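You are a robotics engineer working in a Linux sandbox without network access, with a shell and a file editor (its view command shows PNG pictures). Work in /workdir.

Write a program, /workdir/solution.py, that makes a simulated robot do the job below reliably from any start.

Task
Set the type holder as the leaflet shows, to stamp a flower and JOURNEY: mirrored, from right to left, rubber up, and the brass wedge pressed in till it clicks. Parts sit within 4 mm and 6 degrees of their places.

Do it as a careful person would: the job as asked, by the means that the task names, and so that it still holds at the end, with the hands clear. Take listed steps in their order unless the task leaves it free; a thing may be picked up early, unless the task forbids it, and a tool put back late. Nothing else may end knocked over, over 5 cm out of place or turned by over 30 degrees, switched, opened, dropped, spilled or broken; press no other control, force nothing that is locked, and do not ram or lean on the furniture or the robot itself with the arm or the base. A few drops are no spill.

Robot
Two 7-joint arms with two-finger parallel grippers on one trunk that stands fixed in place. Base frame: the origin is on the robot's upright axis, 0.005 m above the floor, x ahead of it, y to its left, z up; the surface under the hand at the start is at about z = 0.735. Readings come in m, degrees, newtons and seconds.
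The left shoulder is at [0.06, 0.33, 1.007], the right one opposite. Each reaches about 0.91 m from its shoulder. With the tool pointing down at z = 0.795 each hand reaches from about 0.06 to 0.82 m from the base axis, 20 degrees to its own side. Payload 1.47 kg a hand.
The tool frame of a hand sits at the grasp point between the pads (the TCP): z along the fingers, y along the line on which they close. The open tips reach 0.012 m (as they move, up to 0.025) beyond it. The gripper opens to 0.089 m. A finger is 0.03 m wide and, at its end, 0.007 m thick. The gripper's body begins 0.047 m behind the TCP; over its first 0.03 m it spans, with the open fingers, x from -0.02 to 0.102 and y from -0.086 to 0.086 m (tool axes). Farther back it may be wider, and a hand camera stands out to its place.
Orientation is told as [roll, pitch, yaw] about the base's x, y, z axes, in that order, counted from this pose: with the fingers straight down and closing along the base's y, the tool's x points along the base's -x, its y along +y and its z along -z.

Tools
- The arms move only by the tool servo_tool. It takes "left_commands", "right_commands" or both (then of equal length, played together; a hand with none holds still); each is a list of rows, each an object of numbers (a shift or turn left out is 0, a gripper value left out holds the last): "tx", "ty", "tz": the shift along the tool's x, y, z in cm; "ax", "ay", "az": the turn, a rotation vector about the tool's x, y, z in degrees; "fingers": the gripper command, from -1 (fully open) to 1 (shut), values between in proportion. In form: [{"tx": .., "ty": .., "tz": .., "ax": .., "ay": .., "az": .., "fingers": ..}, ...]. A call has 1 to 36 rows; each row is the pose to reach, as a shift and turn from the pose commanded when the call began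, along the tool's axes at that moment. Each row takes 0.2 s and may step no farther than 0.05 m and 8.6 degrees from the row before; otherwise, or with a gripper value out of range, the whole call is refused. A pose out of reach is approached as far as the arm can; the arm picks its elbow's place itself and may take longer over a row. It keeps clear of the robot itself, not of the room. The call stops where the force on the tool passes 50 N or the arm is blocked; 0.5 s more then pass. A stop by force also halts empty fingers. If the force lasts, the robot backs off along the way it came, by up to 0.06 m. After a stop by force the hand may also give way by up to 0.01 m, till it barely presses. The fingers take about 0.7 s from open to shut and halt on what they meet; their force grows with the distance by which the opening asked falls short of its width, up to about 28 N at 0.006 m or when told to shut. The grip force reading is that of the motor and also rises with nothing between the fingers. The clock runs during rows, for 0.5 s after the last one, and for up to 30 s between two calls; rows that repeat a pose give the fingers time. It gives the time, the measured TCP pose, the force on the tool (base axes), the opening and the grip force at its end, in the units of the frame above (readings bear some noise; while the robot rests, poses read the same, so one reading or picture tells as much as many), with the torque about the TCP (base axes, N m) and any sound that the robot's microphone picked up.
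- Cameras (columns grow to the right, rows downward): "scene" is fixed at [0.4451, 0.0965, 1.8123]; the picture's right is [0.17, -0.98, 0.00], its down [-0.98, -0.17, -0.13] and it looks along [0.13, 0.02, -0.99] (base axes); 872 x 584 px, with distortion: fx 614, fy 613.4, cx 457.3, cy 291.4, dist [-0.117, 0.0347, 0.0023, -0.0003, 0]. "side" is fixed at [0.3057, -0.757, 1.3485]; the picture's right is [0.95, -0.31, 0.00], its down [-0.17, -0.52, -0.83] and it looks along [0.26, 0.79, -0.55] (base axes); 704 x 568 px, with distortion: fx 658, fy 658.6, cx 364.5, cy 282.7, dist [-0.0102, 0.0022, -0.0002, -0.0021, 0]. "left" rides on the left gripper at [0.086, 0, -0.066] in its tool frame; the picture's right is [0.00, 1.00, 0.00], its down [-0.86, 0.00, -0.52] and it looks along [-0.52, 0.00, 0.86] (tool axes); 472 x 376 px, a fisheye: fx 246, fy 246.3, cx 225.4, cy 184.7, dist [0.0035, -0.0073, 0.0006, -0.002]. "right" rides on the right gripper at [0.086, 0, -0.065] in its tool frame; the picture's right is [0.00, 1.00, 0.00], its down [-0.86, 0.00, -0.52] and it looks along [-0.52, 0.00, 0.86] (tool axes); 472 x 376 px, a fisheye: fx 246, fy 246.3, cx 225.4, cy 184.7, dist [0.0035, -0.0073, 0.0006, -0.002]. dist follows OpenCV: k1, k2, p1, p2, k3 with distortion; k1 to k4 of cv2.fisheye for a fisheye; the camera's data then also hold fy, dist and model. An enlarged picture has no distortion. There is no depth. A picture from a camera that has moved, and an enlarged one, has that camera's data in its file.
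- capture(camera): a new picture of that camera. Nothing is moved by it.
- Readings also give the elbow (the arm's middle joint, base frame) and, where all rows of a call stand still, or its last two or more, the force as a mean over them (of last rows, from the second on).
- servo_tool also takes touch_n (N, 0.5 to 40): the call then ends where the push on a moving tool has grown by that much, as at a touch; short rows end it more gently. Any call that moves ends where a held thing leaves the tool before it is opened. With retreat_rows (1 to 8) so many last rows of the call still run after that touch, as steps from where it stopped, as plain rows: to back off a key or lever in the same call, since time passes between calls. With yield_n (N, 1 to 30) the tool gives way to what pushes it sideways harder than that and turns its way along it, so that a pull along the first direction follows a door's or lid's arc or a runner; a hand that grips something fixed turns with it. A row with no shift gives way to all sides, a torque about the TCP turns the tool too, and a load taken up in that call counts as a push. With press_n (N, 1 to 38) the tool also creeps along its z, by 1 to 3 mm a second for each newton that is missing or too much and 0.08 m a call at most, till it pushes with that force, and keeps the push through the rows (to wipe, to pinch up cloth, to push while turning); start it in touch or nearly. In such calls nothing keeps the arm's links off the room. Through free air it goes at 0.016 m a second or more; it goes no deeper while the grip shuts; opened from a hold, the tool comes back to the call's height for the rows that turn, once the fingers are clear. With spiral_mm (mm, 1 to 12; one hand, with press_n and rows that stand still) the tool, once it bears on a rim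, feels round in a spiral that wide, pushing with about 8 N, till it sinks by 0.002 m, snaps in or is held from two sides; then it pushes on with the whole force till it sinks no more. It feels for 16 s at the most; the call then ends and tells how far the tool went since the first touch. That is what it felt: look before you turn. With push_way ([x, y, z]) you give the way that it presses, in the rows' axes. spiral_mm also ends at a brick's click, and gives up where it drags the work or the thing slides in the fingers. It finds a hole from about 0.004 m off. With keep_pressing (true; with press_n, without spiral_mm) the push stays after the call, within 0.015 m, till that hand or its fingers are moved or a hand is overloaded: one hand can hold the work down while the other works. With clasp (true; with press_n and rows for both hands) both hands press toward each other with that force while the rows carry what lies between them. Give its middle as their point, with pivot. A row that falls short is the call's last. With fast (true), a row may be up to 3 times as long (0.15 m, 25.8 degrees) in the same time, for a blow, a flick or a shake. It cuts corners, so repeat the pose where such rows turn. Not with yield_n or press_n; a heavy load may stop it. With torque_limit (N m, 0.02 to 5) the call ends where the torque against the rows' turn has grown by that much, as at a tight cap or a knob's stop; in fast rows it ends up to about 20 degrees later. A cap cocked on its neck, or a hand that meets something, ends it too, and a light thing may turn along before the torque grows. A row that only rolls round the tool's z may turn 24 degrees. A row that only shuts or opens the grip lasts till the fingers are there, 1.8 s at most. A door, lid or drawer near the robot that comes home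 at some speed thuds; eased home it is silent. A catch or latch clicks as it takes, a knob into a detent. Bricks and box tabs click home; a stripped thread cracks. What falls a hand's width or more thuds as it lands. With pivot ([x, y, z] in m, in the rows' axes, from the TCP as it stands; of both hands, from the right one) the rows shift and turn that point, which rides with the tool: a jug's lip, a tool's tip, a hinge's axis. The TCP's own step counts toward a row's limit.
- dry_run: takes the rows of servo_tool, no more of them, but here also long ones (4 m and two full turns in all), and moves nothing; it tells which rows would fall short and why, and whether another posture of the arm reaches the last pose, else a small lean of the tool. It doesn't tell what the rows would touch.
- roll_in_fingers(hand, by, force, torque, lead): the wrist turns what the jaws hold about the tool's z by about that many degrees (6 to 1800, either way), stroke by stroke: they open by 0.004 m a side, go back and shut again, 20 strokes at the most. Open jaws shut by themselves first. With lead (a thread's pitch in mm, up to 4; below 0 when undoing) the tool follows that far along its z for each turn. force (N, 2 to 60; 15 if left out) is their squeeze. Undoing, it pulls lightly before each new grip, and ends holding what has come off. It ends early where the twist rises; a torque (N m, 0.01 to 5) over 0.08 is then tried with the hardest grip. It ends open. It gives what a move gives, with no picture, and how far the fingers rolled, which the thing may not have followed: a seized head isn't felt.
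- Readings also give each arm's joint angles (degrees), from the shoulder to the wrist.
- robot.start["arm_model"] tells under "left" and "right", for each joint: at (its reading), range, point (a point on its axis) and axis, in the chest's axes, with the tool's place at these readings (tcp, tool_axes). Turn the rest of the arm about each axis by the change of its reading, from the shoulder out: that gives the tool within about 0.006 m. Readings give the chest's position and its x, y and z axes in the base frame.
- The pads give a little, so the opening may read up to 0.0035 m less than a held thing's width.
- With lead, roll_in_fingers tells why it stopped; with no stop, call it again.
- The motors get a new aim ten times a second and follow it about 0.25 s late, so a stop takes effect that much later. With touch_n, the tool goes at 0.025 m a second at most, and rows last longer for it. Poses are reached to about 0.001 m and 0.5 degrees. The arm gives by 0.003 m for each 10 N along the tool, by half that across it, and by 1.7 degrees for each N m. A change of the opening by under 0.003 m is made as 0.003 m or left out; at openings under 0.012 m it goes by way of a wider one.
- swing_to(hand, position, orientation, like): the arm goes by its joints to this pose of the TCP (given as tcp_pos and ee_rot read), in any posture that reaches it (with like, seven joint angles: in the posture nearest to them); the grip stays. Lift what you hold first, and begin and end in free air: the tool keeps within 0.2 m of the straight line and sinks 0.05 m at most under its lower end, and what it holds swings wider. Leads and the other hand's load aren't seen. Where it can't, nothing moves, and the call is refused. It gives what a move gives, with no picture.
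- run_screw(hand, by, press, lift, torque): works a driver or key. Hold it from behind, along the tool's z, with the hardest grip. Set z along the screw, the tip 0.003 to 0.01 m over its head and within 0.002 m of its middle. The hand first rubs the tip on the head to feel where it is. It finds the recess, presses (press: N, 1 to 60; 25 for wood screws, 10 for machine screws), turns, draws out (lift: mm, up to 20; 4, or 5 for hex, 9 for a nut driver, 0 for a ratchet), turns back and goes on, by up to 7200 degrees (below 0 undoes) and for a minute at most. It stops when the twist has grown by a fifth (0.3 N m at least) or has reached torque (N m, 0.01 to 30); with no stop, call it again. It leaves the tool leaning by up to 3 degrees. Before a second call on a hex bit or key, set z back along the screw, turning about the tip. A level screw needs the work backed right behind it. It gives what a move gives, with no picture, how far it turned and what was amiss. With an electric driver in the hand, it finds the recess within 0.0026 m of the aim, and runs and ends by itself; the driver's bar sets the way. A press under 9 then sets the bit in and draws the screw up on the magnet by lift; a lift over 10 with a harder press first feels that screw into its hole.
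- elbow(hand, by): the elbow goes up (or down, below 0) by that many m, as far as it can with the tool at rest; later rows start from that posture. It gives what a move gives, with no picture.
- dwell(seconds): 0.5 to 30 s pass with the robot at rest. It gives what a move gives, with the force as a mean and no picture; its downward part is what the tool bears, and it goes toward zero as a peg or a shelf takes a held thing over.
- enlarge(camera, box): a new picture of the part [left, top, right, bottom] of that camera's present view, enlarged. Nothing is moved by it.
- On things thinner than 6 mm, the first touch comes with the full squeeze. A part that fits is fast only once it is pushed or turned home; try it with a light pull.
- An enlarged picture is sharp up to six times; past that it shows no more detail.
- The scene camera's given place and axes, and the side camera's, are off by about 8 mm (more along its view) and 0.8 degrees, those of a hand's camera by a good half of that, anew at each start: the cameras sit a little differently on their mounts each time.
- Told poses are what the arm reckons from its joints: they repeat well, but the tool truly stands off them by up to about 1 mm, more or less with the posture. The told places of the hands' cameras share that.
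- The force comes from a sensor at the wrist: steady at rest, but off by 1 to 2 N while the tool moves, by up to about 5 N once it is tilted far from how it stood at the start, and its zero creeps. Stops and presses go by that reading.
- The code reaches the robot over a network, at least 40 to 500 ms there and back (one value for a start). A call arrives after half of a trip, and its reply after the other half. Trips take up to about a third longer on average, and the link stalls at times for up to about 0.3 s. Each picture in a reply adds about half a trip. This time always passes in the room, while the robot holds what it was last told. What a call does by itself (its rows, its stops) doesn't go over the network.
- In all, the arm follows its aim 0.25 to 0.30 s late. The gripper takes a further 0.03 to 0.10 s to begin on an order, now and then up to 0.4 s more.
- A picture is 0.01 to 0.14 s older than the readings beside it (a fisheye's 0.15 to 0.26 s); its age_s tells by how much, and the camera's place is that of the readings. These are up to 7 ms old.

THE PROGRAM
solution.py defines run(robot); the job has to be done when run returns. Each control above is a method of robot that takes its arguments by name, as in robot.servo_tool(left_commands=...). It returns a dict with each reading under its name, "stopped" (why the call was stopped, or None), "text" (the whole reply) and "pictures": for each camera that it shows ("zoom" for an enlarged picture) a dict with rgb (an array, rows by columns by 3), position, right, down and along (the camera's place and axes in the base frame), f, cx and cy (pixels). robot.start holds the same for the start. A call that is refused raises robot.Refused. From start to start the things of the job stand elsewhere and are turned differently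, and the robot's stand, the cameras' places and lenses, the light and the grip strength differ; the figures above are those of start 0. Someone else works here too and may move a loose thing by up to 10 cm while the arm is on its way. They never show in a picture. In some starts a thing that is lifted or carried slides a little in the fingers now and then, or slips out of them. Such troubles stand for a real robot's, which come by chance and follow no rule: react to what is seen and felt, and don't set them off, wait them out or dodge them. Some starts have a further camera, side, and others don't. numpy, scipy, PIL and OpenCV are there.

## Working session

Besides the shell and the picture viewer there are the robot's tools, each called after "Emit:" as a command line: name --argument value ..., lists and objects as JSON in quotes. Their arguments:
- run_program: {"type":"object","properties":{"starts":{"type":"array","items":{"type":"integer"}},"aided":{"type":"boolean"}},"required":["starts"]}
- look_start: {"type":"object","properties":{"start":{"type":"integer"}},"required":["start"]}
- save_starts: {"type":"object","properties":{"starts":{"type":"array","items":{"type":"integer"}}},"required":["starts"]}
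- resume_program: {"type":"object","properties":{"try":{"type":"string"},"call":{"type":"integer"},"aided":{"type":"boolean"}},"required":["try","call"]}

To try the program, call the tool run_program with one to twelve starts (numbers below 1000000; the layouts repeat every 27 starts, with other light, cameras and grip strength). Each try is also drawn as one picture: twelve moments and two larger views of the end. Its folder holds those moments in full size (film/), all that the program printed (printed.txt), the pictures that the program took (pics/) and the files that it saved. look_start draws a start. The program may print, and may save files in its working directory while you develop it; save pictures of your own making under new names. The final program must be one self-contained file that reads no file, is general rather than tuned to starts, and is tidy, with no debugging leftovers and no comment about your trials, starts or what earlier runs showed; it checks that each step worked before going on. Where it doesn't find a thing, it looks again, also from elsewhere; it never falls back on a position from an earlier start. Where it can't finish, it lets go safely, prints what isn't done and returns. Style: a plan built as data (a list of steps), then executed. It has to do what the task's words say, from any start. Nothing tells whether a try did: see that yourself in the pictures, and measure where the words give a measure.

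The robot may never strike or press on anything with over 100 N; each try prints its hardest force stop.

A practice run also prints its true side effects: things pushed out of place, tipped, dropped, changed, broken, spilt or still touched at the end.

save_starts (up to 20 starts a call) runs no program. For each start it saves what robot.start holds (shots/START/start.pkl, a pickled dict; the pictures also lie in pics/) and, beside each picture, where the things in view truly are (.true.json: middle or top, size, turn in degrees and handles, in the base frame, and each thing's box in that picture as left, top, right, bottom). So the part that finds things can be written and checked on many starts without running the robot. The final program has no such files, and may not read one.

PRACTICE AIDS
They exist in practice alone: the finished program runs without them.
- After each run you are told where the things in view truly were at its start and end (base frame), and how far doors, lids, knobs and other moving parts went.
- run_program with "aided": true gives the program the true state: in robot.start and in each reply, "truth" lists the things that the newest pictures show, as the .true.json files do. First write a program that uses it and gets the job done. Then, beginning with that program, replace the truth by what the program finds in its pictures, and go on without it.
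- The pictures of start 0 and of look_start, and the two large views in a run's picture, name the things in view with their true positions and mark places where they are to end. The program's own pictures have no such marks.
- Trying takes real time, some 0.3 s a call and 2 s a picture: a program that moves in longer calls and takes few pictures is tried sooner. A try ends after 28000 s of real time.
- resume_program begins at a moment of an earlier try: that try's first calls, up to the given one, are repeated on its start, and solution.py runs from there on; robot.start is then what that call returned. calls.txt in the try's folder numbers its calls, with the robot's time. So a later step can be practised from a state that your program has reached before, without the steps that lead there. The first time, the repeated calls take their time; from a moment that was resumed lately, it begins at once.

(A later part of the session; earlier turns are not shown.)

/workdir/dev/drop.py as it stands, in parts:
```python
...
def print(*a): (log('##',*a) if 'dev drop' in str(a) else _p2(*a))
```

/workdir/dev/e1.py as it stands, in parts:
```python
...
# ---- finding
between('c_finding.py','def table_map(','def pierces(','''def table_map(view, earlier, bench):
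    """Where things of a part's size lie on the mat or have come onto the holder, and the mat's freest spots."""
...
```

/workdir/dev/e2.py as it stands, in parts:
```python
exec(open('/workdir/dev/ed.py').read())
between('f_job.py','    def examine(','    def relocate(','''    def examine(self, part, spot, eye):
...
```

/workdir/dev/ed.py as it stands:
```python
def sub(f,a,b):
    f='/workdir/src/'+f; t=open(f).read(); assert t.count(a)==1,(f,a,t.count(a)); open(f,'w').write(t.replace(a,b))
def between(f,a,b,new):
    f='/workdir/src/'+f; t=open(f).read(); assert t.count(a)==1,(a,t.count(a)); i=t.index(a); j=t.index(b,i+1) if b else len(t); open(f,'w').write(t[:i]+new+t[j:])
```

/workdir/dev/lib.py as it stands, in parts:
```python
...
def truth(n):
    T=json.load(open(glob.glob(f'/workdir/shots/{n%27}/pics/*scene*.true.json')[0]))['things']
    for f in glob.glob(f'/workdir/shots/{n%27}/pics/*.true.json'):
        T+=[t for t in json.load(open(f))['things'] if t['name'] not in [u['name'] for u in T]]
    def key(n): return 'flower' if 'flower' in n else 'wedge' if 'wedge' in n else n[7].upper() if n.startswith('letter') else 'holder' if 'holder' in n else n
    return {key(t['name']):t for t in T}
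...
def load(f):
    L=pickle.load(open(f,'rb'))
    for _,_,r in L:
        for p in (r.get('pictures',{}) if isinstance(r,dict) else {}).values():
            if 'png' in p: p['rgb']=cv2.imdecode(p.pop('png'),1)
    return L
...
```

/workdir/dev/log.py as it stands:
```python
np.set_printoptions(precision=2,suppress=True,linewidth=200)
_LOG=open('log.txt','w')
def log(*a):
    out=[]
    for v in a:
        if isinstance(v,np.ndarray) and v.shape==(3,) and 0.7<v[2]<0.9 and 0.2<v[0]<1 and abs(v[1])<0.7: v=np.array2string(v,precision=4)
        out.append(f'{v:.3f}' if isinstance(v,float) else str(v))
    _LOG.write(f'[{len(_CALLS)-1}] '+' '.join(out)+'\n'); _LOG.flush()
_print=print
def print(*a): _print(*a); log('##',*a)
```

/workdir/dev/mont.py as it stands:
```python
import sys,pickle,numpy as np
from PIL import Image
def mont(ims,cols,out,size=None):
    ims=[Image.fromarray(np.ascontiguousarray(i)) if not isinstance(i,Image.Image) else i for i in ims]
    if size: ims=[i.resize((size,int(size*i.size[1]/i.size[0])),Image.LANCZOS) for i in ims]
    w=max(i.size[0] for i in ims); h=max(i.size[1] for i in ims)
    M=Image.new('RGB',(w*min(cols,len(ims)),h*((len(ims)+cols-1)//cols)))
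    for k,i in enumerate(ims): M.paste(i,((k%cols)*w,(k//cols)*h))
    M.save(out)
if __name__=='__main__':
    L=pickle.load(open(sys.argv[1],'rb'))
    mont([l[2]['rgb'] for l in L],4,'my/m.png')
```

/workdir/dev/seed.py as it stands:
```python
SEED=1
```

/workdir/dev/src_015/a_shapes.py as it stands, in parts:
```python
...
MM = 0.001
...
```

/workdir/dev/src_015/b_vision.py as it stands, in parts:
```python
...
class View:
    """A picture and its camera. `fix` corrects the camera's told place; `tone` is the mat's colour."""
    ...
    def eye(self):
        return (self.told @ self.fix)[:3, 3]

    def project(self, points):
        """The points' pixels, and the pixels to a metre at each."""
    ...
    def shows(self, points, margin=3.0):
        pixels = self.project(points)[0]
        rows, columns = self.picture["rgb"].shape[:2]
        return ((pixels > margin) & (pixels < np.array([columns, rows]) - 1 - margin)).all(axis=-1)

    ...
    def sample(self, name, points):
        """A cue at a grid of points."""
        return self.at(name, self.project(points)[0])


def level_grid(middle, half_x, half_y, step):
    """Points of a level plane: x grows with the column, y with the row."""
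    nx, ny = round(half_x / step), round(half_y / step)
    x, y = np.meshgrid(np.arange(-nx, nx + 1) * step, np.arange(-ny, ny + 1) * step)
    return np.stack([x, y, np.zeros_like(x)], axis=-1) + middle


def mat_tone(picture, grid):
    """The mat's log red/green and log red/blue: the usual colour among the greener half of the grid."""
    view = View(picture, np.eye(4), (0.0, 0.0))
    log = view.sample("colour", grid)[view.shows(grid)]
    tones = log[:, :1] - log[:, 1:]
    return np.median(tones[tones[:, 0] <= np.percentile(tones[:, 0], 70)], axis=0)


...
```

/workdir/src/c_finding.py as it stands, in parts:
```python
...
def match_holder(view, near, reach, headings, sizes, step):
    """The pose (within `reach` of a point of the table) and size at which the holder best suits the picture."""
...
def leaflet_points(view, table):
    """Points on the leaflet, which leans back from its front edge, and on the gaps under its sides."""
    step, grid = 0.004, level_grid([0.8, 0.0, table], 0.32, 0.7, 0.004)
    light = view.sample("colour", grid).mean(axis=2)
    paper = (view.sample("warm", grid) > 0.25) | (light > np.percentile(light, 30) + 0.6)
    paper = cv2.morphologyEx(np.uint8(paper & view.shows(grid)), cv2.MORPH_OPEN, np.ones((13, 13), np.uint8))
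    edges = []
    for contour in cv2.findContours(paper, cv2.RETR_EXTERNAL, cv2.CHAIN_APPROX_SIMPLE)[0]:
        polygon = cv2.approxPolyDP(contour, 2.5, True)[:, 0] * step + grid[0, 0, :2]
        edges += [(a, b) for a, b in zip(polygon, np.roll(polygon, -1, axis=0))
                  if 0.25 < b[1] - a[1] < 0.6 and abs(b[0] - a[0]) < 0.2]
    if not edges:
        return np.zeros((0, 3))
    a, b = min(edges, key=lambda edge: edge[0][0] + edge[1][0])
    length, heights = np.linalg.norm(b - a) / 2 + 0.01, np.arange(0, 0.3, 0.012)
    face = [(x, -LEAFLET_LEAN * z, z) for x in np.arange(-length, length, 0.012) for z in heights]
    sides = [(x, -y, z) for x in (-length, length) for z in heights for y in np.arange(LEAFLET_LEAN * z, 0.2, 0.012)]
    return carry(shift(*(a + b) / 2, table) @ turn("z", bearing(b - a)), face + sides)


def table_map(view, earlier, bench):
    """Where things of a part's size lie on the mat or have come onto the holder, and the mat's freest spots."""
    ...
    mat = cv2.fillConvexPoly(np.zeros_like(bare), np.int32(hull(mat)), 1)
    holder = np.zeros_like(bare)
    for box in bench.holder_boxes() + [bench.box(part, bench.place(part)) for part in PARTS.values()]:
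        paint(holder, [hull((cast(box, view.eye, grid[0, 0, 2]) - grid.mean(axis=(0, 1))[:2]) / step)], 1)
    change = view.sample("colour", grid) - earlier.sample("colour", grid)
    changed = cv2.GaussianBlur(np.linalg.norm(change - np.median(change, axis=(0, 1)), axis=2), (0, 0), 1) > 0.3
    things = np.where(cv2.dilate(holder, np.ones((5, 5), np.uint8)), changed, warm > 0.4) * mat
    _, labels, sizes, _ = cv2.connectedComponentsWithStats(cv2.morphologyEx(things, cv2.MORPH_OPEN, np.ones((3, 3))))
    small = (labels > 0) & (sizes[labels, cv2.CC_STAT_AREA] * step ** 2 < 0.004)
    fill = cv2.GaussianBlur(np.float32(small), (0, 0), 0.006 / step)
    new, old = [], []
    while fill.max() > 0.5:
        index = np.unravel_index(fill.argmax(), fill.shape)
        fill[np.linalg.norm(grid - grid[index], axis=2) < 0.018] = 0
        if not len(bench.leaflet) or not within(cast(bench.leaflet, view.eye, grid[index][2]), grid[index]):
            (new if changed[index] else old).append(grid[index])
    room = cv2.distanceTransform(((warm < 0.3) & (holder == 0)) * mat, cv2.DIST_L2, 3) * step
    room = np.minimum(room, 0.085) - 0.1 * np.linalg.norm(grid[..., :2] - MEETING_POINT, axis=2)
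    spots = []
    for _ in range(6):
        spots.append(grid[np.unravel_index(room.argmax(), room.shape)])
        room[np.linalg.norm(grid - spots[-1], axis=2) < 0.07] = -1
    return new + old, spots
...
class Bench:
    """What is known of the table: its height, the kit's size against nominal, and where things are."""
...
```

View /workdir/my/m.png

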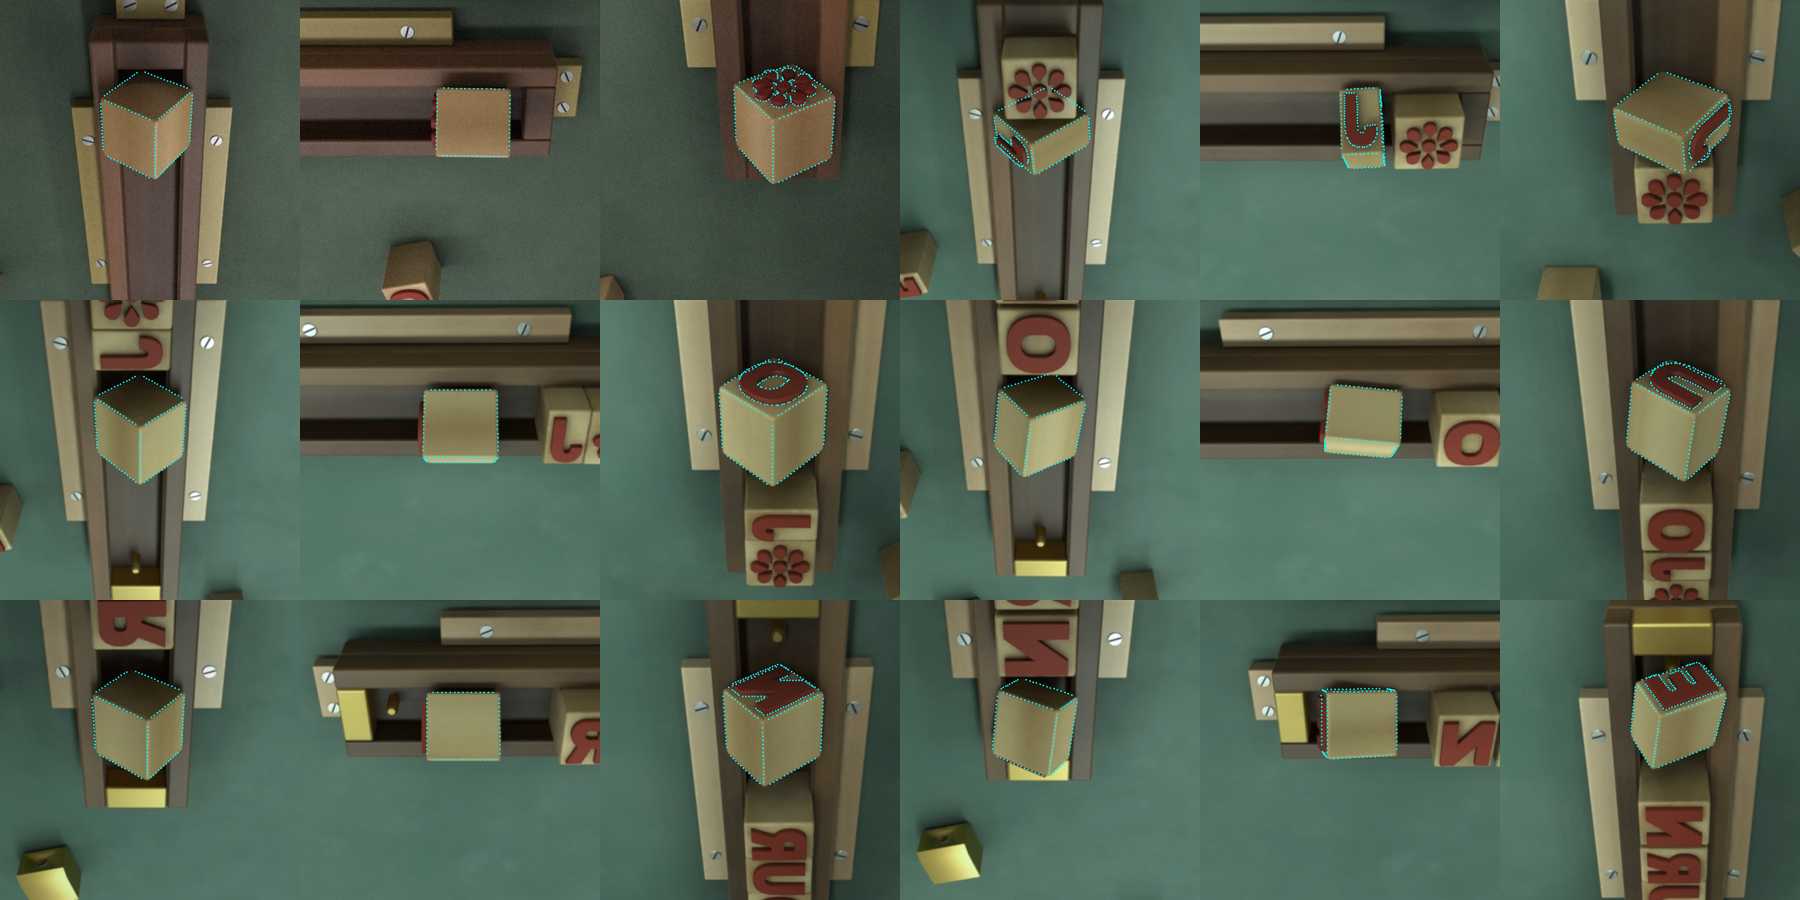

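```bash
cd /workdir && ls runs/*/calls.pkl | tr '\n' ' '; cat > dev/q5.py <<'E'
exec(open('/workdir/dev/lib.py').read())
S={}
for f in sorted(glob.glob('/workdir/runs/0*/calls.pkl')):
    n=int(f.split('start')[-1].split('/')[0])
    try: L=pickle.load(open(f,'rb'))
    except Exception as e: continue
    caps=[r['pictures']['scene'] for name,k,r in L if name=='capture' and 'scene' in r.get('pictures',{})]
    if caps:
        p=caps[0]
        if 'rgb' in p: p['png']=cv2.imencode('.png',p.pop('rgb'))[1]
        S[n]=p
pickle.dump(S,open('/workdir/dev/scenes.pkl','wb')); print(sorted(S))
E
python3 dev/q5.py
cat > dev/q4.py <<'E'
exec(open('/workdir/dev/lib.py').read())
ims=[]
for n,pic in sorted(pickle.load(open('/workdir/dev/scenes.pkl','rb')).items()):
    pic['rgb']=cv2.imdecode(pic['png'],1)
    b=Bench(0.74); v=View(pic,np.eye(4),mat_tone(pic,level_grid([0.55,0,0.74],0.2,0.35,0.004)))
    rough,_=match_holder(v, np.array([0.6, -0.05, b.table]), 0.25, range(0, 180, 3), (0.97, 1.04), 3 * MM)
    b.holder=rough; b.leaflet=leaflet_points(v,0.74)
    sp,free=table_map(v,v,b); im=pic['rgb'].copy()
    for s in sp: cv2.circle(im,tuple(int(a) for a in v.project(s)[0]),10,(0,255,255),2)
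    for s in free: cv2.circle(im,tuple(int(a) for a in v.project(s)[0]),5,(255,0,255),-1)
    ims.append(im); print(n,len(sp),end='; ')
mont(ims,4,'/workdir/my/m.png',460)
E
python3 dev/q4.py
```

```text
runs/008_start1/calls.pkl runs/008_start5/calls.pkl runs/009_start1/calls.pkl runs/009_start5/calls.pkl runs/010_start0/calls.pkl runs/010_start10/calls.pkl runs/010_start11/calls.pkl runs/010_start12/calls.pkl runs/010_start13/calls.pkl runs/010_start2/calls.pkl runs/010_start3/calls.pkl runs/010_start4/calls.pkl runs/010_start6/calls.pkl runs/010_start7/calls.pkl runs/010_start8/calls.pkl runs/010_start9/calls.pkl runs/012_start4/calls.pkl runs/013_start0/calls.pkl runs/013_start1/calls.pkl runs/013_start2/calls.pkl runs/013_start3/calls.pkl runs/014_start0/calls.pkl runs/014_start10/calls.pkl runs/014_start11/calls.pkl runs/014_start5/calls.pkl runs/014_start6/calls.pkl runs/014_start7/calls.pkl runs/014_start8/calls.pkl runs/014_start9/calls.pkl runs/015_start10/calls.pkl runs/015_start8/calls.pkl [0, 1, 2, 3, 4, 5, 6, 7, 8, 9, 10, 11, 12, 13]
0 9; 1 16; 2 9; 3 20; 4 1; 5 18; 6 11; 7 9; 8 19; 9 12; 10 12; 11 12; 12 11; 13 14; 
```

View /workdir/my/m.png

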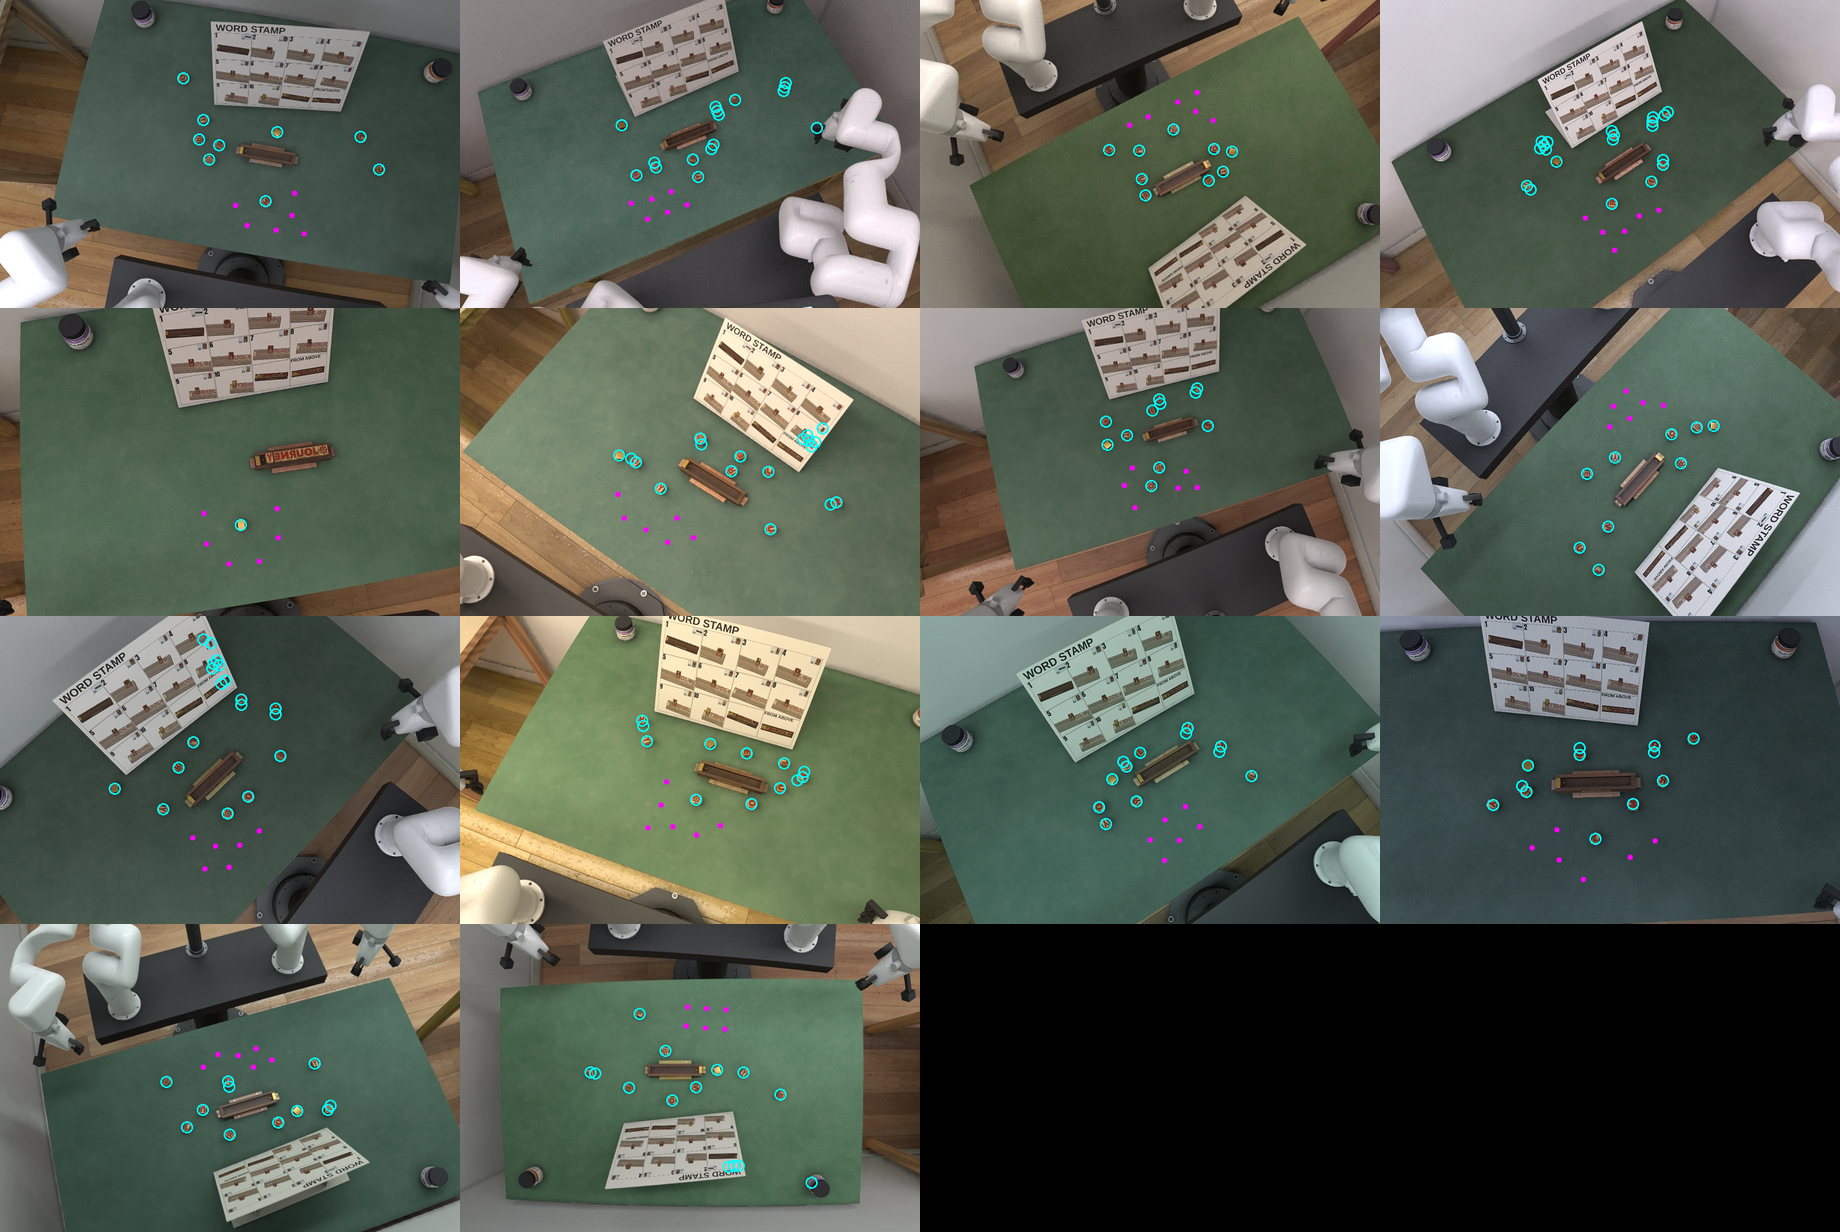

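```bash
cd /workdir && cat > dev/q6.py <<'E'
exec(open('/workdir/dev/lib.py').read())
ims=[]
for n,pic in sorted(pickle.load(open('/workdir/dev/scenes.pkl','rb')).items()):
    pic['rgb']=cv2.imdecode(pic['png'],1)
    v=View(pic,np.eye(4),mat_tone(pic,level_grid([0.55,0,0.74],0.2,0.35,0.004)))
    lf=leaflet_points(v,0.74); im=pic['rgb'].copy()
    for u in v.project(lf)[0][::3]: cv2.circle(im,tuple(int(a) for a in u),1,(255,0,255),-1)
    grid = level_grid([0.58, -0.08, 0.754], 0.36, 0.6, 0.002)
    w=v.sample('warm',grid); print(n,len(lf),end='; ')
    if n in (3,5,8,13,9,11):
        ims+=[im,cv2.applyColorMap(np.uint8(np.clip(w.T[::-1,::-1]/1.5,0,1)*255),cv2.COLORMAP_TURBO)[...,::-1]]
mont(ims,4,'/workdir/my/m.png',460)
E
python3 dev/q6.py
```

```text
0 1450; 1 1475; 2 1425; 3 1425; 4 1400; 5 1250; 6 1500; 7 1450; 8 1350; 9 1500; 10 1475; 11 1350; 12 1425; 13 1275; 
```

View /workdir/my/m.png

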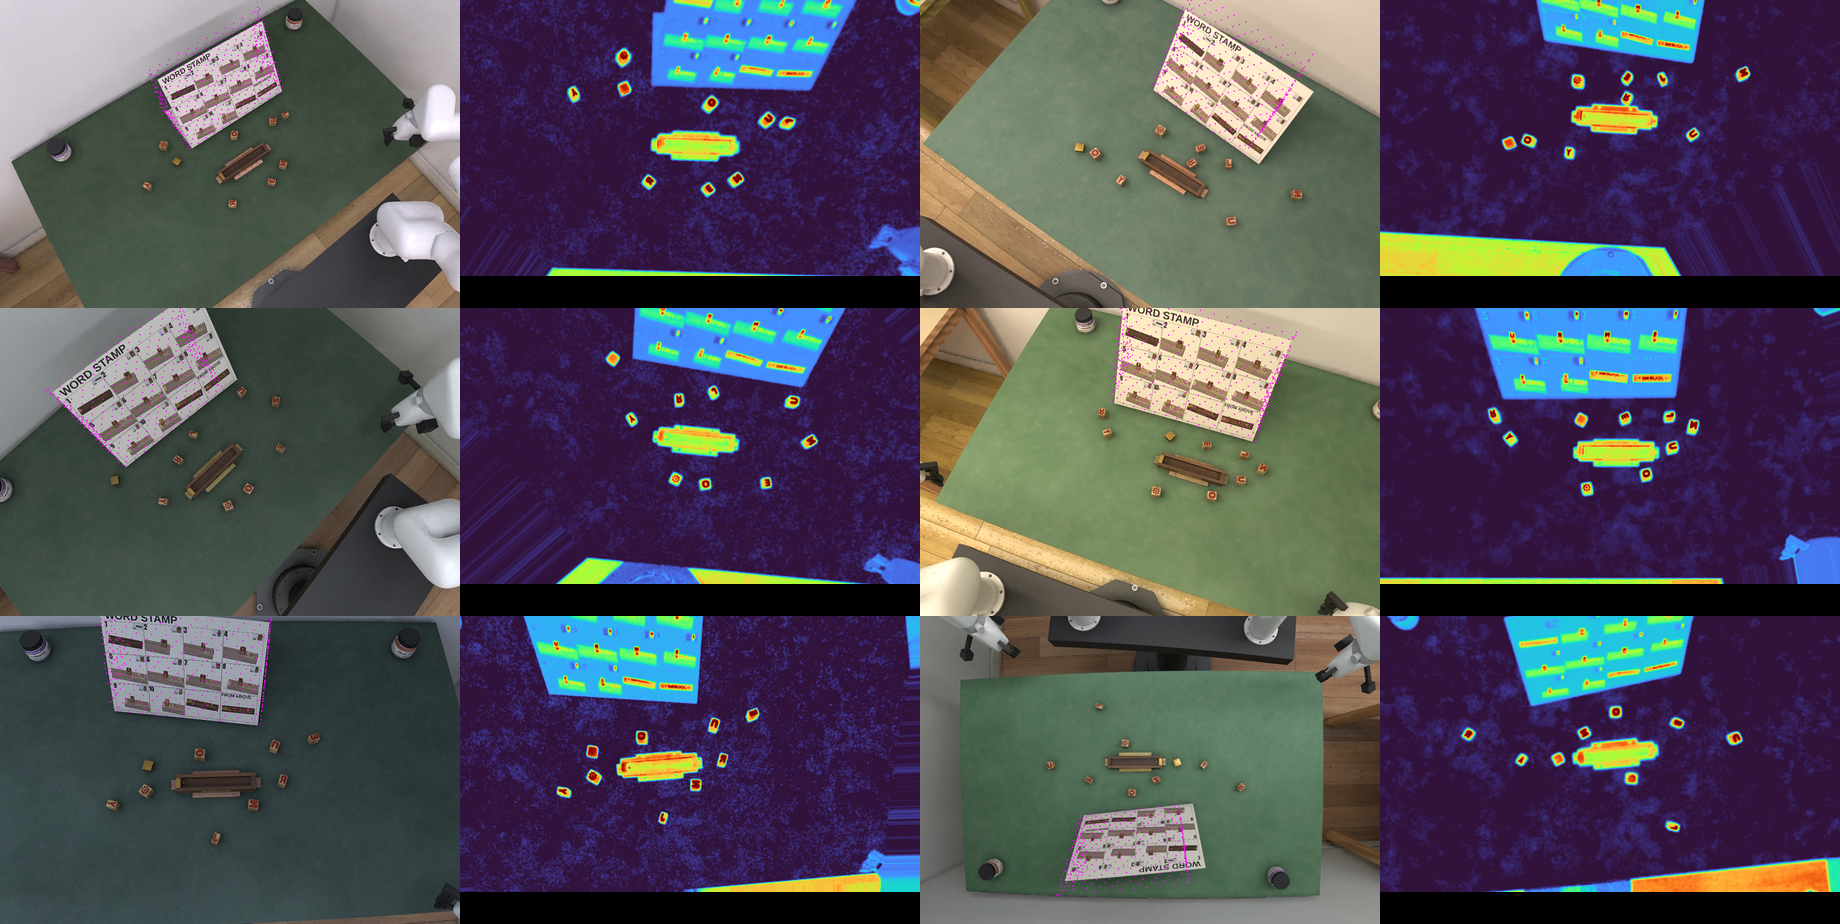

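```bash
cd /workdir && cat > dev/e3.py <<'E'
exec(open('/workdir/dev/ed.py').read())
sub('c_finding.py','''    paper = (view.sample("warm", grid) > 0.25) | (light > np.percentile(light, 30) + 0.6)
    paper = cv2.morphologyEx(np.uint8(paper & view.shows(grid)), cv2.MORPH_OPEN, np.ones((13, 13), np.uint8))
''','''    paper = np.uint8(((view.sample("warm", grid) > 0.22) | (light > np.percentile(light, 30) + 0.6)) & view.shows(grid))
    paper &= cv2.dilate(cv2.erode(paper, np.ones((13, 13), np.uint8)), np.ones((19, 19), np.uint8))
''')
between('c_finding.py','    small = (labels > 0)','        if not len(bench.leaflet)','''    small = np.float32((labels > 0) & (sizes[labels, cv2.CC_STAT_AREA] * step ** 2 < 0.005))
    new, old = [], []
    while (fill := cv2.GaussianBlur(small, (0, 0), 0.006 / step)).max() > 0.5:
        index = np.unravel_index(fill.argmax(), fill.shape)
        small[np.linalg.norm(grid - grid[index], axis=2) < 0.018] = 0
''')
E
python3 dev/e3.py && python3 dev/q4.py && python3 - <<'E'
exec(open('/workdir/dev/lib.py').read())
print()
S=pickle.load(open('/workdir/dev/scenes.pkl','rb'))
for n in range(20):
    if n in S: pic=S[n]; pic['rgb']=cv2.imdecode(pic['png'],1)
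    else: pic=pickle.load(open(f'/workdir/shots/{n}/start.pkl','rb'))['pictures']['scene']
    v=View(pic,np.eye(4),mat_tone(pic,level_grid([0.55,0,0.74],0.2,0.35,0.004)))
    lf=leaflet_points(v,0.74); T=truth(n); k=[k for k in T if 'leaf' in k]
    if len(lf):
        f=lf[lf[:,2]<0.741]; d=np.linalg.norm(np.diff(f,axis=0),axis=1); j=np.argmax(d>0.02)
        print(n,f[0,:2].round(3),f[j,:2].round(3),round(np.linalg.norm(f[0]-f[j]),3),[(T[a].get('centre'),T[a].get('size'),T[a].get('yaw')) for a in k])
    else: print(n,'none')
E
python3 --version
```

```text
0 9; 1 10; 2 9; 3 9; 4 1; 5 9; 6 9; 7 9; 8 9; 9 9; 10 9; 11 9; 12 9; 13 10; 
0 [ 0.793 -0.194] [0.744 0.247] 0.444 []
1 [ 0.724 -0.434] [0.704 0.022] 0.456 [([0.801, -0.194, 0.88], [0.438, 0.201, 0.276], -87.0)]
2 [ 0.878 -0.254] [0.803 0.172] 0.432 []
3 [ 0.716 -0.41 ] [0.728 0.022] 0.432 [([0.822, -0.209, 0.88], [0.418, 0.192, 0.264], -92.0)]
4 [ 0.801 -0.27 ] [0.76  0.148] 0.42 []
5 [ 0.782 -0.306] [0.848 0.097] 0.408 []
6 [ 0.763 -0.398] [0.812 0.055] 0.456 []
7 [ 0.748 -0.382] [0.748 0.062] 0.444 [([0.851, -0.157, 0.869], [0.432, 0.198, 0.273], -91.0)]
8 [ 0.742 -0.39 ] [0.821 0.072] 0.468 []
9 [ 0.716 -0.254] [0.712 0.202] 0.456 []
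10 [ 0.72  -0.322] [0.72  0.134] 0.456 [([0.832, -0.089, 0.882], [0.445, 0.204, 0.281], -91.0)]
11 [ 0.719 -0.106] [0.745 0.301] 0.408 []
12 [ 0.749 -0.194] [0.723 0.237] 0.432 [([0.836, 0.036, 0.863], [0.417, 0.191, 0.263], -86.0)]
13 [ 0.798 -0.278] [0.711 0.133] 0.42 []
14 [ 0.788 -0.37 ] [0.808 0.074] 0.444 []
15 [0.48  0.246] [0.48  0.546] 0.3 []
16 [0.48  0.398] [0.48 0.71] 0.312 []
17 [ 0.48 -0.59] [ 0.48  -0.146] 0.444 []
18 [ 0.752 -0.282] [0.76  0.186] 0.468 []
19 [ 0.48 -0.71] [ 0.48 -0.35] 0.36 [([0.843, -0.058, 0.871], [0.406, 0.186, 0.256], -88.0)]
Python 3.13.15
```

```bash
cd /workdir && python3 - <<'E'
exec(open('/workdir/dev/ed.py').read())
sub('c_finding.py','if 0.25 < b[1] - a[1] < 0.6 and abs(b[0] - a[0]) < 0.2]','if 0.25 < b[1] - a[1] < 0.6 and abs(b[0] - a[0]) < 0.2 and min(a[0], b[0]) > grid[0, 5, 0]]')
E
rm runs/015_*/calls.pkl; echo "SEED=2" > dev/seed.py; python3 dev/build.py dev/log.py dev/seed.py dev/drop.py && python3 -c "
import ast;ast.parse(open('/workdir/solution.py').read())"; df -h /workdir | tail -1
```

```text
/dev/vda        252G  2.9G   79G   4% /
```

Emit:
run_program --starts '[8,12,14,15]' --aided true

```text
start 8: the program ran to its end; ended at 1779 s after 1155 calls; force stops 1, the hardest at 50 N; side effects: none; picture: runs/016_start8/film.png
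truly, at the start (base frame, m): flower type block middle [0.491, -0.061, 0.762], turned -117.0 degrees; letter j type block middle [0.715, -0.161, 0.762], turned 114.0 degrees; letter o type block middle [0.477, -0.137, 0.762], turned -83.0 degrees; letter u type block middle [0.69, -0.366, 0.762], turned -9.0 degrees; letter r type block middle [0.696, -0.071, 0.762], turned 96.0 degrees; letter n type block middle [0.587, -0.41, 0.762], turned 33.0 degrees; letter e type block middle [0.48, -0.296, 0.762], turned -84.0 degrees; letter y type block middle [0.646, 0.052, 0.762], turned 123.0 degrees; brass wedge middle [0.806, 0.1, 0.756], turned 52.0 degrees; type holder middle [0.593, -0.115, 0.76], turned -96.0 degrees
truly, at the end (base frame, m): flower type block middle [0.586, -0.188, 0.774], turned -6.0 degrees; letter j type block middle [0.588, -0.169, 0.774], turned -96.0 degrees; letter o type block middle [0.59, -0.15, 0.774], turned -96.0 degrees; letter u type block middle [0.592, -0.129, 0.774], turned -96.0 degrees; letter r type block middle [0.594, -0.11, 0.774], turned -96.0 degrees; letter n type block middle [0.596, -0.09, 0.774], turned 84.0 degrees; letter e type block middle [0.598, -0.071, 0.774], turned -96.0 degrees; letter y type block middle [0.6, -0.055, 0.774], turned -96.0 degrees; brass wedge middle [0.62, -0.022, 0.783], turned 88.0 degrees
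set the J block: the fingers shut without the J between them
set the N block: a finger met something beside the N
set the N block: a finger met something beside the N
set the E block: the E was not found
press the wedge in till it clicks: the wedge did not click under 37 N
press the wedge in till it clicks: the wedge did not click under 42 N
press the wedge in till it clicks: the wedge did not click under 42 N
press the wedge in till it clicks: the wedge did not click under 42 N
press the wedge in till it clicks: the wedge did not click under 41 N
press the wedge in till it clicks: the wedge did not click under 41 N
press the wedge in till it clicks: the wedge did not click under 41 N
press the wedge in till it clicks: the wedge did not click under 41 N
Not done: press the wedge in till it clicks; take the hands away and look over the stamp
real 1154 cpu 85

start 12: the program ran to its end; ended at 1628 s after 1009 calls; force stops 0; side effects: none; picture: runs/016_start12/film.png
truly, at the start (base frame, m): flower type block middle [0.672, 0.261, 0.746], turned -109.0 degrees; letter j type block middle [0.586, -0.221, 0.746], turned 47.0 degrees; letter o type block middle [0.662, 0.081, 0.746], turned -40.0 degrees; letter u type block middle [0.543, -0.152, 0.746], turned -115.0 degrees; letter r type block middle [0.654, -0.089, 0.746], turned 127.0 degrees; letter n type block middle [0.472, -0.039, 0.746], turned 58.0 degrees; letter e type block middle [0.407, -0.248, 0.746], turned 45.0 degrees; letter y type block middle [0.499, 0.276, 0.746], turned 93.0 degrees; brass wedge middle [0.643, 0.158, 0.739], turned -62.0 degrees; type holder middle [0.57, 0.002, 0.743], turned -90.0 degrees; leaflet middle [0.836, 0.036, 0.863], turned -86.0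 degrees
truly, at the end (base frame, m): flower type block middle [0.57, -0.074, 0.758], turned 0.0 degrees; letter j type block middle [0.57, -0.054, 0.758], turned -90.0 degrees; letter o type block middle [0.57, -0.035, 0.758], turned 90.0 degrees; letter u type block middle [0.571, -0.013, 0.758], turned -90.0 degrees; letter r type block middle [0.571, 0.007, 0.758], turned -90.0 degrees; letter n type block middle [0.571, 0.027, 0.758], turned -91.0 degrees; letter e type block middle [0.571, 0.046, 0.758], turned -91.0 degrees; letter y type block middle [0.571, 0.064, 0.758], turned -91.0 degrees; brass wedge middle [0.571, 0.082, 0.755], turned 89.0 degrees
set the J block: the part slipped out of the right hand
set the O block: the part slipped out of the left hand
set the O block: the O is not where it was seen
set the U block: the part slipped out of the right hand
set the N block: the part slipped out of the right hand
Done.
real 940 cpu 60

start 14: the program ran to its end; ended at 1749 s after 1124 calls; force stops 0; side effects: none; picture: runs/016_start14/film.png
truly, at the start (base frame, m): flower type block middle [0.537, 0.043, 0.75], turned 166.0 degrees; letter j type block middle [0.622, -0.373, 0.75], turned 95.0 degrees; letter o type block middle [0.799, 0.125, 0.75], turned -83.0 degrees; letter u type block middle [0.642, -0.29, 0.75], turned -73.0 degrees; letter r type block middle [0.733, -0.114, 0.75], turned -150.0 degrees; letter n type block middle [0.722, -0.172, 0.75], turned 159.0 degrees; letter e type block middle [0.593, 0.003, 0.75], turned -32.0 degrees; letter y type block middle [0.507, 0.14, 0.75], turned 173.0 degrees; brass wedge middle [0.658, 0.085, 0.744], turned -55.0 degrees; type holder middle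 [0.618, -0.151, 0.748], turned -91.0 degrees
truly, at the end (base frame, m): flower type block middle [0.617, -0.225, 0.762], turned 89.0 degrees; letter j type block middle [0.617, -0.205, 0.762], turned -91.0 degrees; letter o type block middle [0.618, -0.187, 0.762], turned 89.0 degrees; letter u type block middle [0.619, -0.166, 0.762], turned -91.0 degrees; letter r type block middle [0.619, -0.147, 0.762], turned -91.0 degrees; letter n type block middle [0.62, -0.127, 0.762], turned 89.0 degrees; letter e type block middle [0.62, -0.108, 0.762], turned -91.0 degrees; letter y type block middle [0.62, -0.087, 0.762], turned -91.0 degrees; brass wedge middle [0.616, -0.109, 0.783], turned 111.0 degrees
set the flower block: the part slipped out of the right hand
set the flower block: the part slipped out of the right hand
set the wedge on its pin: the part slipped out of the left hand
set the wedge on its pin: the part slipped out of the left hand
press the wedge in till it clicks: the wedge did not click under 40 N
press the wedge in till it clicks: the wedge did not click under 43 N
press the wedge in till it clicks: the wedge did not click under 40 N
press the wedge in till it clicks: the wedge did not click under 41 N
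press the wedge in till it clicks: the wedge did not click under 41 N
press the wedge in till it clicks: the wedge did not click under 43 N
press the wedge in till it clicks: the wedge did not click under 42 N
press the wedge in till it clicks: the wedge did not click under 42 N
Not done: press the wedge in till it clicks; take the hands away and look over the stamp
real 1224 cpu 49

start 15: the program ran to its end; ended at 1824 s after 1162 calls; force stops 0; side effects: none; picture: runs/016_start15/film.png
truly, at the start (base frame, m): flower type block middle [0.574, -0.009, 0.749], turned 140.0 degrees; letter j type block middle [0.77, -0.207, 0.749], turned -62.0 degrees; letter o type block middle [0.762, -0.149, 0.749], turned 149.0 degrees; letter u type block middle [0.688, -0.491, 0.749], turned -23.0 degrees; letter r type block middle [0.58, 0.134, 0.749], turned 120.0 degrees; letter n type block middle [0.687, -0.251, 0.749], turned -104.0 degrees; letter e type block middle [0.581, -0.174, 0.749], turned 4.0 degrees; letter y type block middle [0.69, 0.134, 0.749], turned 19.0 degrees; brass wedge middle [0.728, -0.055, 0.742], turned -139.0 degrees; type holder middle [0.645, -0.078, 0.746], turned -84.0 degrees
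truly, at the end (base frame, m): flower type block middle [0.655, -0.153, 0.76], turned 97.0 degrees; letter j type block middle [0.652, -0.134, 0.76], turned -83.0 degrees; letter o type block middle [0.65, -0.115, 0.76], turned -83.0 degrees; letter u type block middle [0.648, -0.093, 0.76], turned -83.0 degrees; letter r type block middle [0.645, -0.073, 0.76], turned -84.0 degrees; letter n type block middle [0.643, -0.053, 0.76], turned 96.0 degrees; letter e type block middle [0.641, -0.034, 0.76], turned -83.0 degrees; letter y type block middle [0.639, -0.017, 0.76], turned -83.0 degrees; brass wedge middle [0.637, 0.0, 0.758], turned -83.0 degrees
set the J block: the part slipped out of the right hand
set the J block: a finger met something beside the J
set the J block: the part slipped out of the right hand
set the U block: the part slipped out of the right hand
set the N block: the part slipped out of the right hand
set the N block: the part slipped out of the right hand
set the E block: the part slipped out of the right hand
set the wedge on its pin: the part slipped out of the right hand
Done.
real 1066 cpu 57
```

```bash
cd /workdir && for s in 8 14; do echo == $s; grep -n "wedge\|touch\|pressed" runs/016_start$s/log.txt | grep -v "survey\|relocate" | cut -c1-150 | awk '/touch/{c++} c<3' | tail -12; done; python3 - <<'E'
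import pickle
L=pickle.load(open('/workdir/runs/016_start8/calls.pkl','rb'))
for i,(n,k,r) in enumerate(L):
    s=str(r.get('stopped'))
    if s!='None' and 'touch' not in s: print(i,s[:200])
E
```

```text
== 8
377:[928] examine wedge 4 0.997 [ 0.3828 -0.0889  0.7598] [0. 0. 1.]
386:[931] move wedge left seating 1.300 0.038 [ 0.6008 -0.037   0.7598]
388:[938] grip wedge left 24.400 24.340 [-0.32 -0.11 -0.62] [-0.5  0.7 -0.1] [ 20.   28.9  33.5 115.7 -23.5  41.8 -22.7]
389:[941] ## set the wedge on its pin: dev drop
390:[945] truth wedge [0.615, -0.027, 0.783] [-90.  13.  35.] 94.000 0
391:[957] seated wedge [-2.19  0.38 -0.64] 0.899 share 78
392:[961] touch right [-0.2  -0.45 12.01] [-0.3  0.1  0.8] 0.000
393:[991] pressed 29 [ -3.9  -16.05   3.61] [-0.8 -1.2 37. ]
394:[992] ## press the wedge in till it clicks: the wedge did not click under 37 N
395:[995] touch right [-0.4   1.15 11.91] [0.6 0.5 1.6] 0.000
396:[1014] pressed 19 [ -3.   -15.95   3.91] [-2.1 -2.7 41.9]
397:[1015] ## press the wedge in till it clicks: the wedge did not click under 42 N
== 14
391:[923] ## set the wedge on its pin: dev drop
392:[927] truth wedge [0.617, -0.096, 0.787] [-54.  -2.  52.] 95.000 0
393:[939] seated wedge [-2.19  0.9   0.54] 4.695 share 50
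394:[939] seated wedge [-8.85  1.17 -1.15] 2.609 share 58
395:[939] seated wedge [-5.76  1.08 -0.24] 0.953 share 95
396:[939] seated wedge [ 1.32  2.42 -2.63] 1.072 share 65
397:[943] touch right [ 0.5   0.28 -3.24] [0.5 0.  0.1] 0.000
398:[962] pressed 19 [  0.9    9.98 -10.94] [-1.3 -0.9 40.1]
399:[963] ## press the wedge in till it clicks: the wedge did not click under 40 N
400:[967] touch right [-0.    0.08 -3.94] [ 0.3 -0.1  0. ] 0.000
401:[986] pressed 19 [  0.7   -0.92 -10.94] [-2.2 -1.2 43.1]
402:[987] ## press the wedge in till it clicks: the wedge did not click under 43 N
96 stopped in row 15 (right hand): the force on the tool changed by as much as was asked; the commanded pose now lies on the row's line, as far along as the tool got
128 stopped in row 15 (right hand): the force on the tool changed by as much as was asked; the commanded pose now lies on the row's line, as far along as the tool got
224 stopped in row 17 (left hand): the force on the tool changed by as much as was asked; the commanded pose now lies on the row's line, as far along as the tool got
248 stopped in row 7 (right hand): the force on the tool changed by as much as was asked; the commanded pose now lies on the row's line, as far along as the tool got
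292 stopped in row 16 (right hand): the force on the tool changed by as much as was asked; the commanded pose now lies on the row's line, as far along as the tool got
325 stopped in row 14 (left hand): the force on the tool changed by as much as was asked; the commanded pose now lies on the row's line, as far along as the tool got
348 stopped in row 6 (right hand): the force on the tool changed by as much as was asked; the commanded pose now lies on the row's line, as far along as the tool got
394 stopped in row 14 (right hand): the force on the tool changed by as much as was asked; the commanded pose now lies on the row's line, as far along as the tool got
418 stopped in row 7 (right hand): the force on the tool changed by as much as was asked; the commanded pose now lies on the row's line, as far along as the tool got
463 stopped in row 15 (right hand): the force on the tool changed by as much as was asked; the commanded pose now lies on the row's line, as far along as the tool got
496 stopped in row 14 (left hand): the force on the tool changed by as much as was asked; the commanded pose now lies on the row's line, as far along as the tool got
520 stopped in row 6 (right hand): the force on the tool changed by as much as was asked; the commanded pose now lies on the row's line, as far along as the tool got
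560 stopped in row 8 (left hand): the force on the tool changed by as much as was asked; the commanded pose now lies on the row's line, as far along as the tool got
582 stopped in row 8 (left hand): the force on the tool changed by as much as was asked; the commanded pose now lies on the row's line, as far along as the tool got
609 stopped in row 15 (left hand): the force on the tool changed by as much as was asked; the commanded pose now lies on the row's line, as far along as the tool got
641 stopped in row 14 (right hand): the force on the tool changed by as much as was asked; the commanded pose now lies on the row's line, as far along as the tool got
750 stopped in row 14 (right hand): the force on the tool changed by as much as was asked; the commanded pose now lies on the row's line, as far along as the tool got
773 stopped in row 6 (right hand): the force on the tool changed by as much as was asked; the commanded pose now lies on the row's line, as far along as the tool got
823 stopped in row 15 (right hand): the force on the tool changed by as much as was asked; the commanded pose now lies on the row's line, as far along as the tool got
846 stopped in row 7 (right hand): the force on the tool changed by as much as was asked; the commanded pose now lies on the row's line, as far along as the tool got
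877 stopped in row 17 (left hand): the force on the tool changed by as much as was asked; the commanded pose now lies on the row's line, as far along as the tool got
910 stopped in row 15 (left hand): the force on the tool changed by as much as was asked; the commanded pose now lies on the row's line, as far along as the tool got
961 stopped in row 3 (right hand): the force on the tool changed by as much as was asked; the commanded pose now lies on the row's line, as far along as the tool got
976 stopped in row 2 (right hand): the force on the tool passed its limit at 50 N (the readings are from after the stop); the commanded pose is now the measured one
995 stopped in row 4 (right hand): the force on the tool changed by as much as was asked; the commanded pose now lies on the row's line, as far along as the tool got
1018 stopped in row 4 (right hand): the force on the tool changed by as much as was asked; the commanded pose now lies on the row's line, as far along as the tool got
1041 stopped in row 3 (right hand): the force on the tool changed by as much as was asked; the commanded pose now lies on the row's line, as far along as the tool got
1064 stopped in row 4 (right hand): the force on the tool changed by as much as was asked; the commanded pose now lies on the row's line, as far along as the tool got
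1087 stopped in row 3 (right hand): the force on the tool changed by as much as was asked; the commanded pose now lies on the row's line, as far along as the tool got
1110 stopped in row 4 (right hand): the force on the tool changed by as much as was asked; the commanded pose now lies on the row's line, as far along as the tool got
1133 stopped in row 4 (right hand): the force on the tool changed by as much as was asked; the commanded pose now lies on the row's line, as far along as the tool got
```

```bash
cd /workdir && for s in 8 12 14 15; do echo == $s; grep -B5 "##" runs/016_start$s/log.txt | grep -B5 "shut without\|finger met\|not found\|not where" | grep -v "survey\|inspect" | cut -c1-140; done; grep -h " box " runs/016*/log.txt | awk '{print $3,$4}' | sort -k2 -n | tr '\n' ';'
```

```text
== 8
[155] seated flower [-0.13  0.68 -0.45] 0.482 share 100
[159] move J right seating 2.000 0.038 [ 0.5866 -0.1691  0.7598]
[162] relocate J 1.000 [ 0.88 -0.25  0.23] 0.282
[166] grip J right 0.000 24.340 [-0.01  0.13  0.13] [0.2 0.  0.6] [  0.5  55.5  22.   66.2 -20.5  61.9  89.8]
[166] ## set the J block: the fingers shut without the J between them
--
[554] seated N [10.48  0.08 -0.81] 0.967 share 17
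[554] seated N [5.01 0.42 0.66] 1.275 share 18
[554] box N 0.888 403 [-43.55   1.4   27.22] [ 0.5985 -0.0717  0.7752] [-0.85  0.52 -0.01]
[554] move N left rescuing 2.300 0.039 [ 0.42   -0.0141  0.7636]
[560] met [-0.77  0.91 -2.28]
[560] ## set the N block: a finger met something beside the N
--
[576] seated N [10.68  0.07 -0.99] 1.167 share 19
[576] seated N [9.56 0.1  0.98] 1.506 share 17
[576] box N 0.921 437 [-43.6    1.47  27.2 ] [ 0.5985 -0.0716  0.7752] [-0.86  0.51  0.  ]
[576] move N left rescuing 6.400 0.039 [ 0.42   -0.0141  0.7634]
[582] met [ 0.66 -0.19 -2.33]
[582] ## set the N block: a finger met something beside the N
--
[711] seated E [-4.42  1.26  0.72] 2.566 share 35
[711] seated E [ 3.37 -0.01 -0.22] 3.038 share 35
[711] seated E [ 4.24 -0.21 -0.95] 2.287 share 29
[711] seated E [-0.92 -0.99 -1.87] 2.093 share 32
[711] box E 0.545 32 [-50.09   0.89  29.17] [ 0.5986 -0.0651  0.7772] [-1.    0.08  0.01]
[711] ## set the E block: the E was not found
== 12
[318] examine O 4 0.935 [ 0.4609 -0.003   0.7451] [ 0. -0. -1.]
[321] move O right tipping 0.800 0.038 [0.398  0.0677 0.7482]
[324] relocate O 0.550 [1.26 0.34 0.15] 5.828
[324] ## set the O block: the O is not where it was seen
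== 14
== 15
[161] examine J 4 0.867 [ 0.6724 -0.2216  0.7424] [ 0.9  -0.43  0.  ]
[164] move J right shifting 5.800 0.032 [0.4057 0.     0.7421]
[167] relocate J 0.990 [ 0.42 -0.42  0.43] 0.319
[170] met [  0.95   0.08 -21.02]
[170] ## set the J block: a finger met something beside the J
E 0.404;E 0.429;E 0.545;U 0.834;J 0.839;flower 0.872;N 0.888;O 0.899;Y 0.900;O 0.905;N 0.907;N 0.919;N 0.921;R 0.923;U 0.933;R 0.942;E 0.955;N 0.968;flower 0.985;E 0.988;flower 0.990;
```

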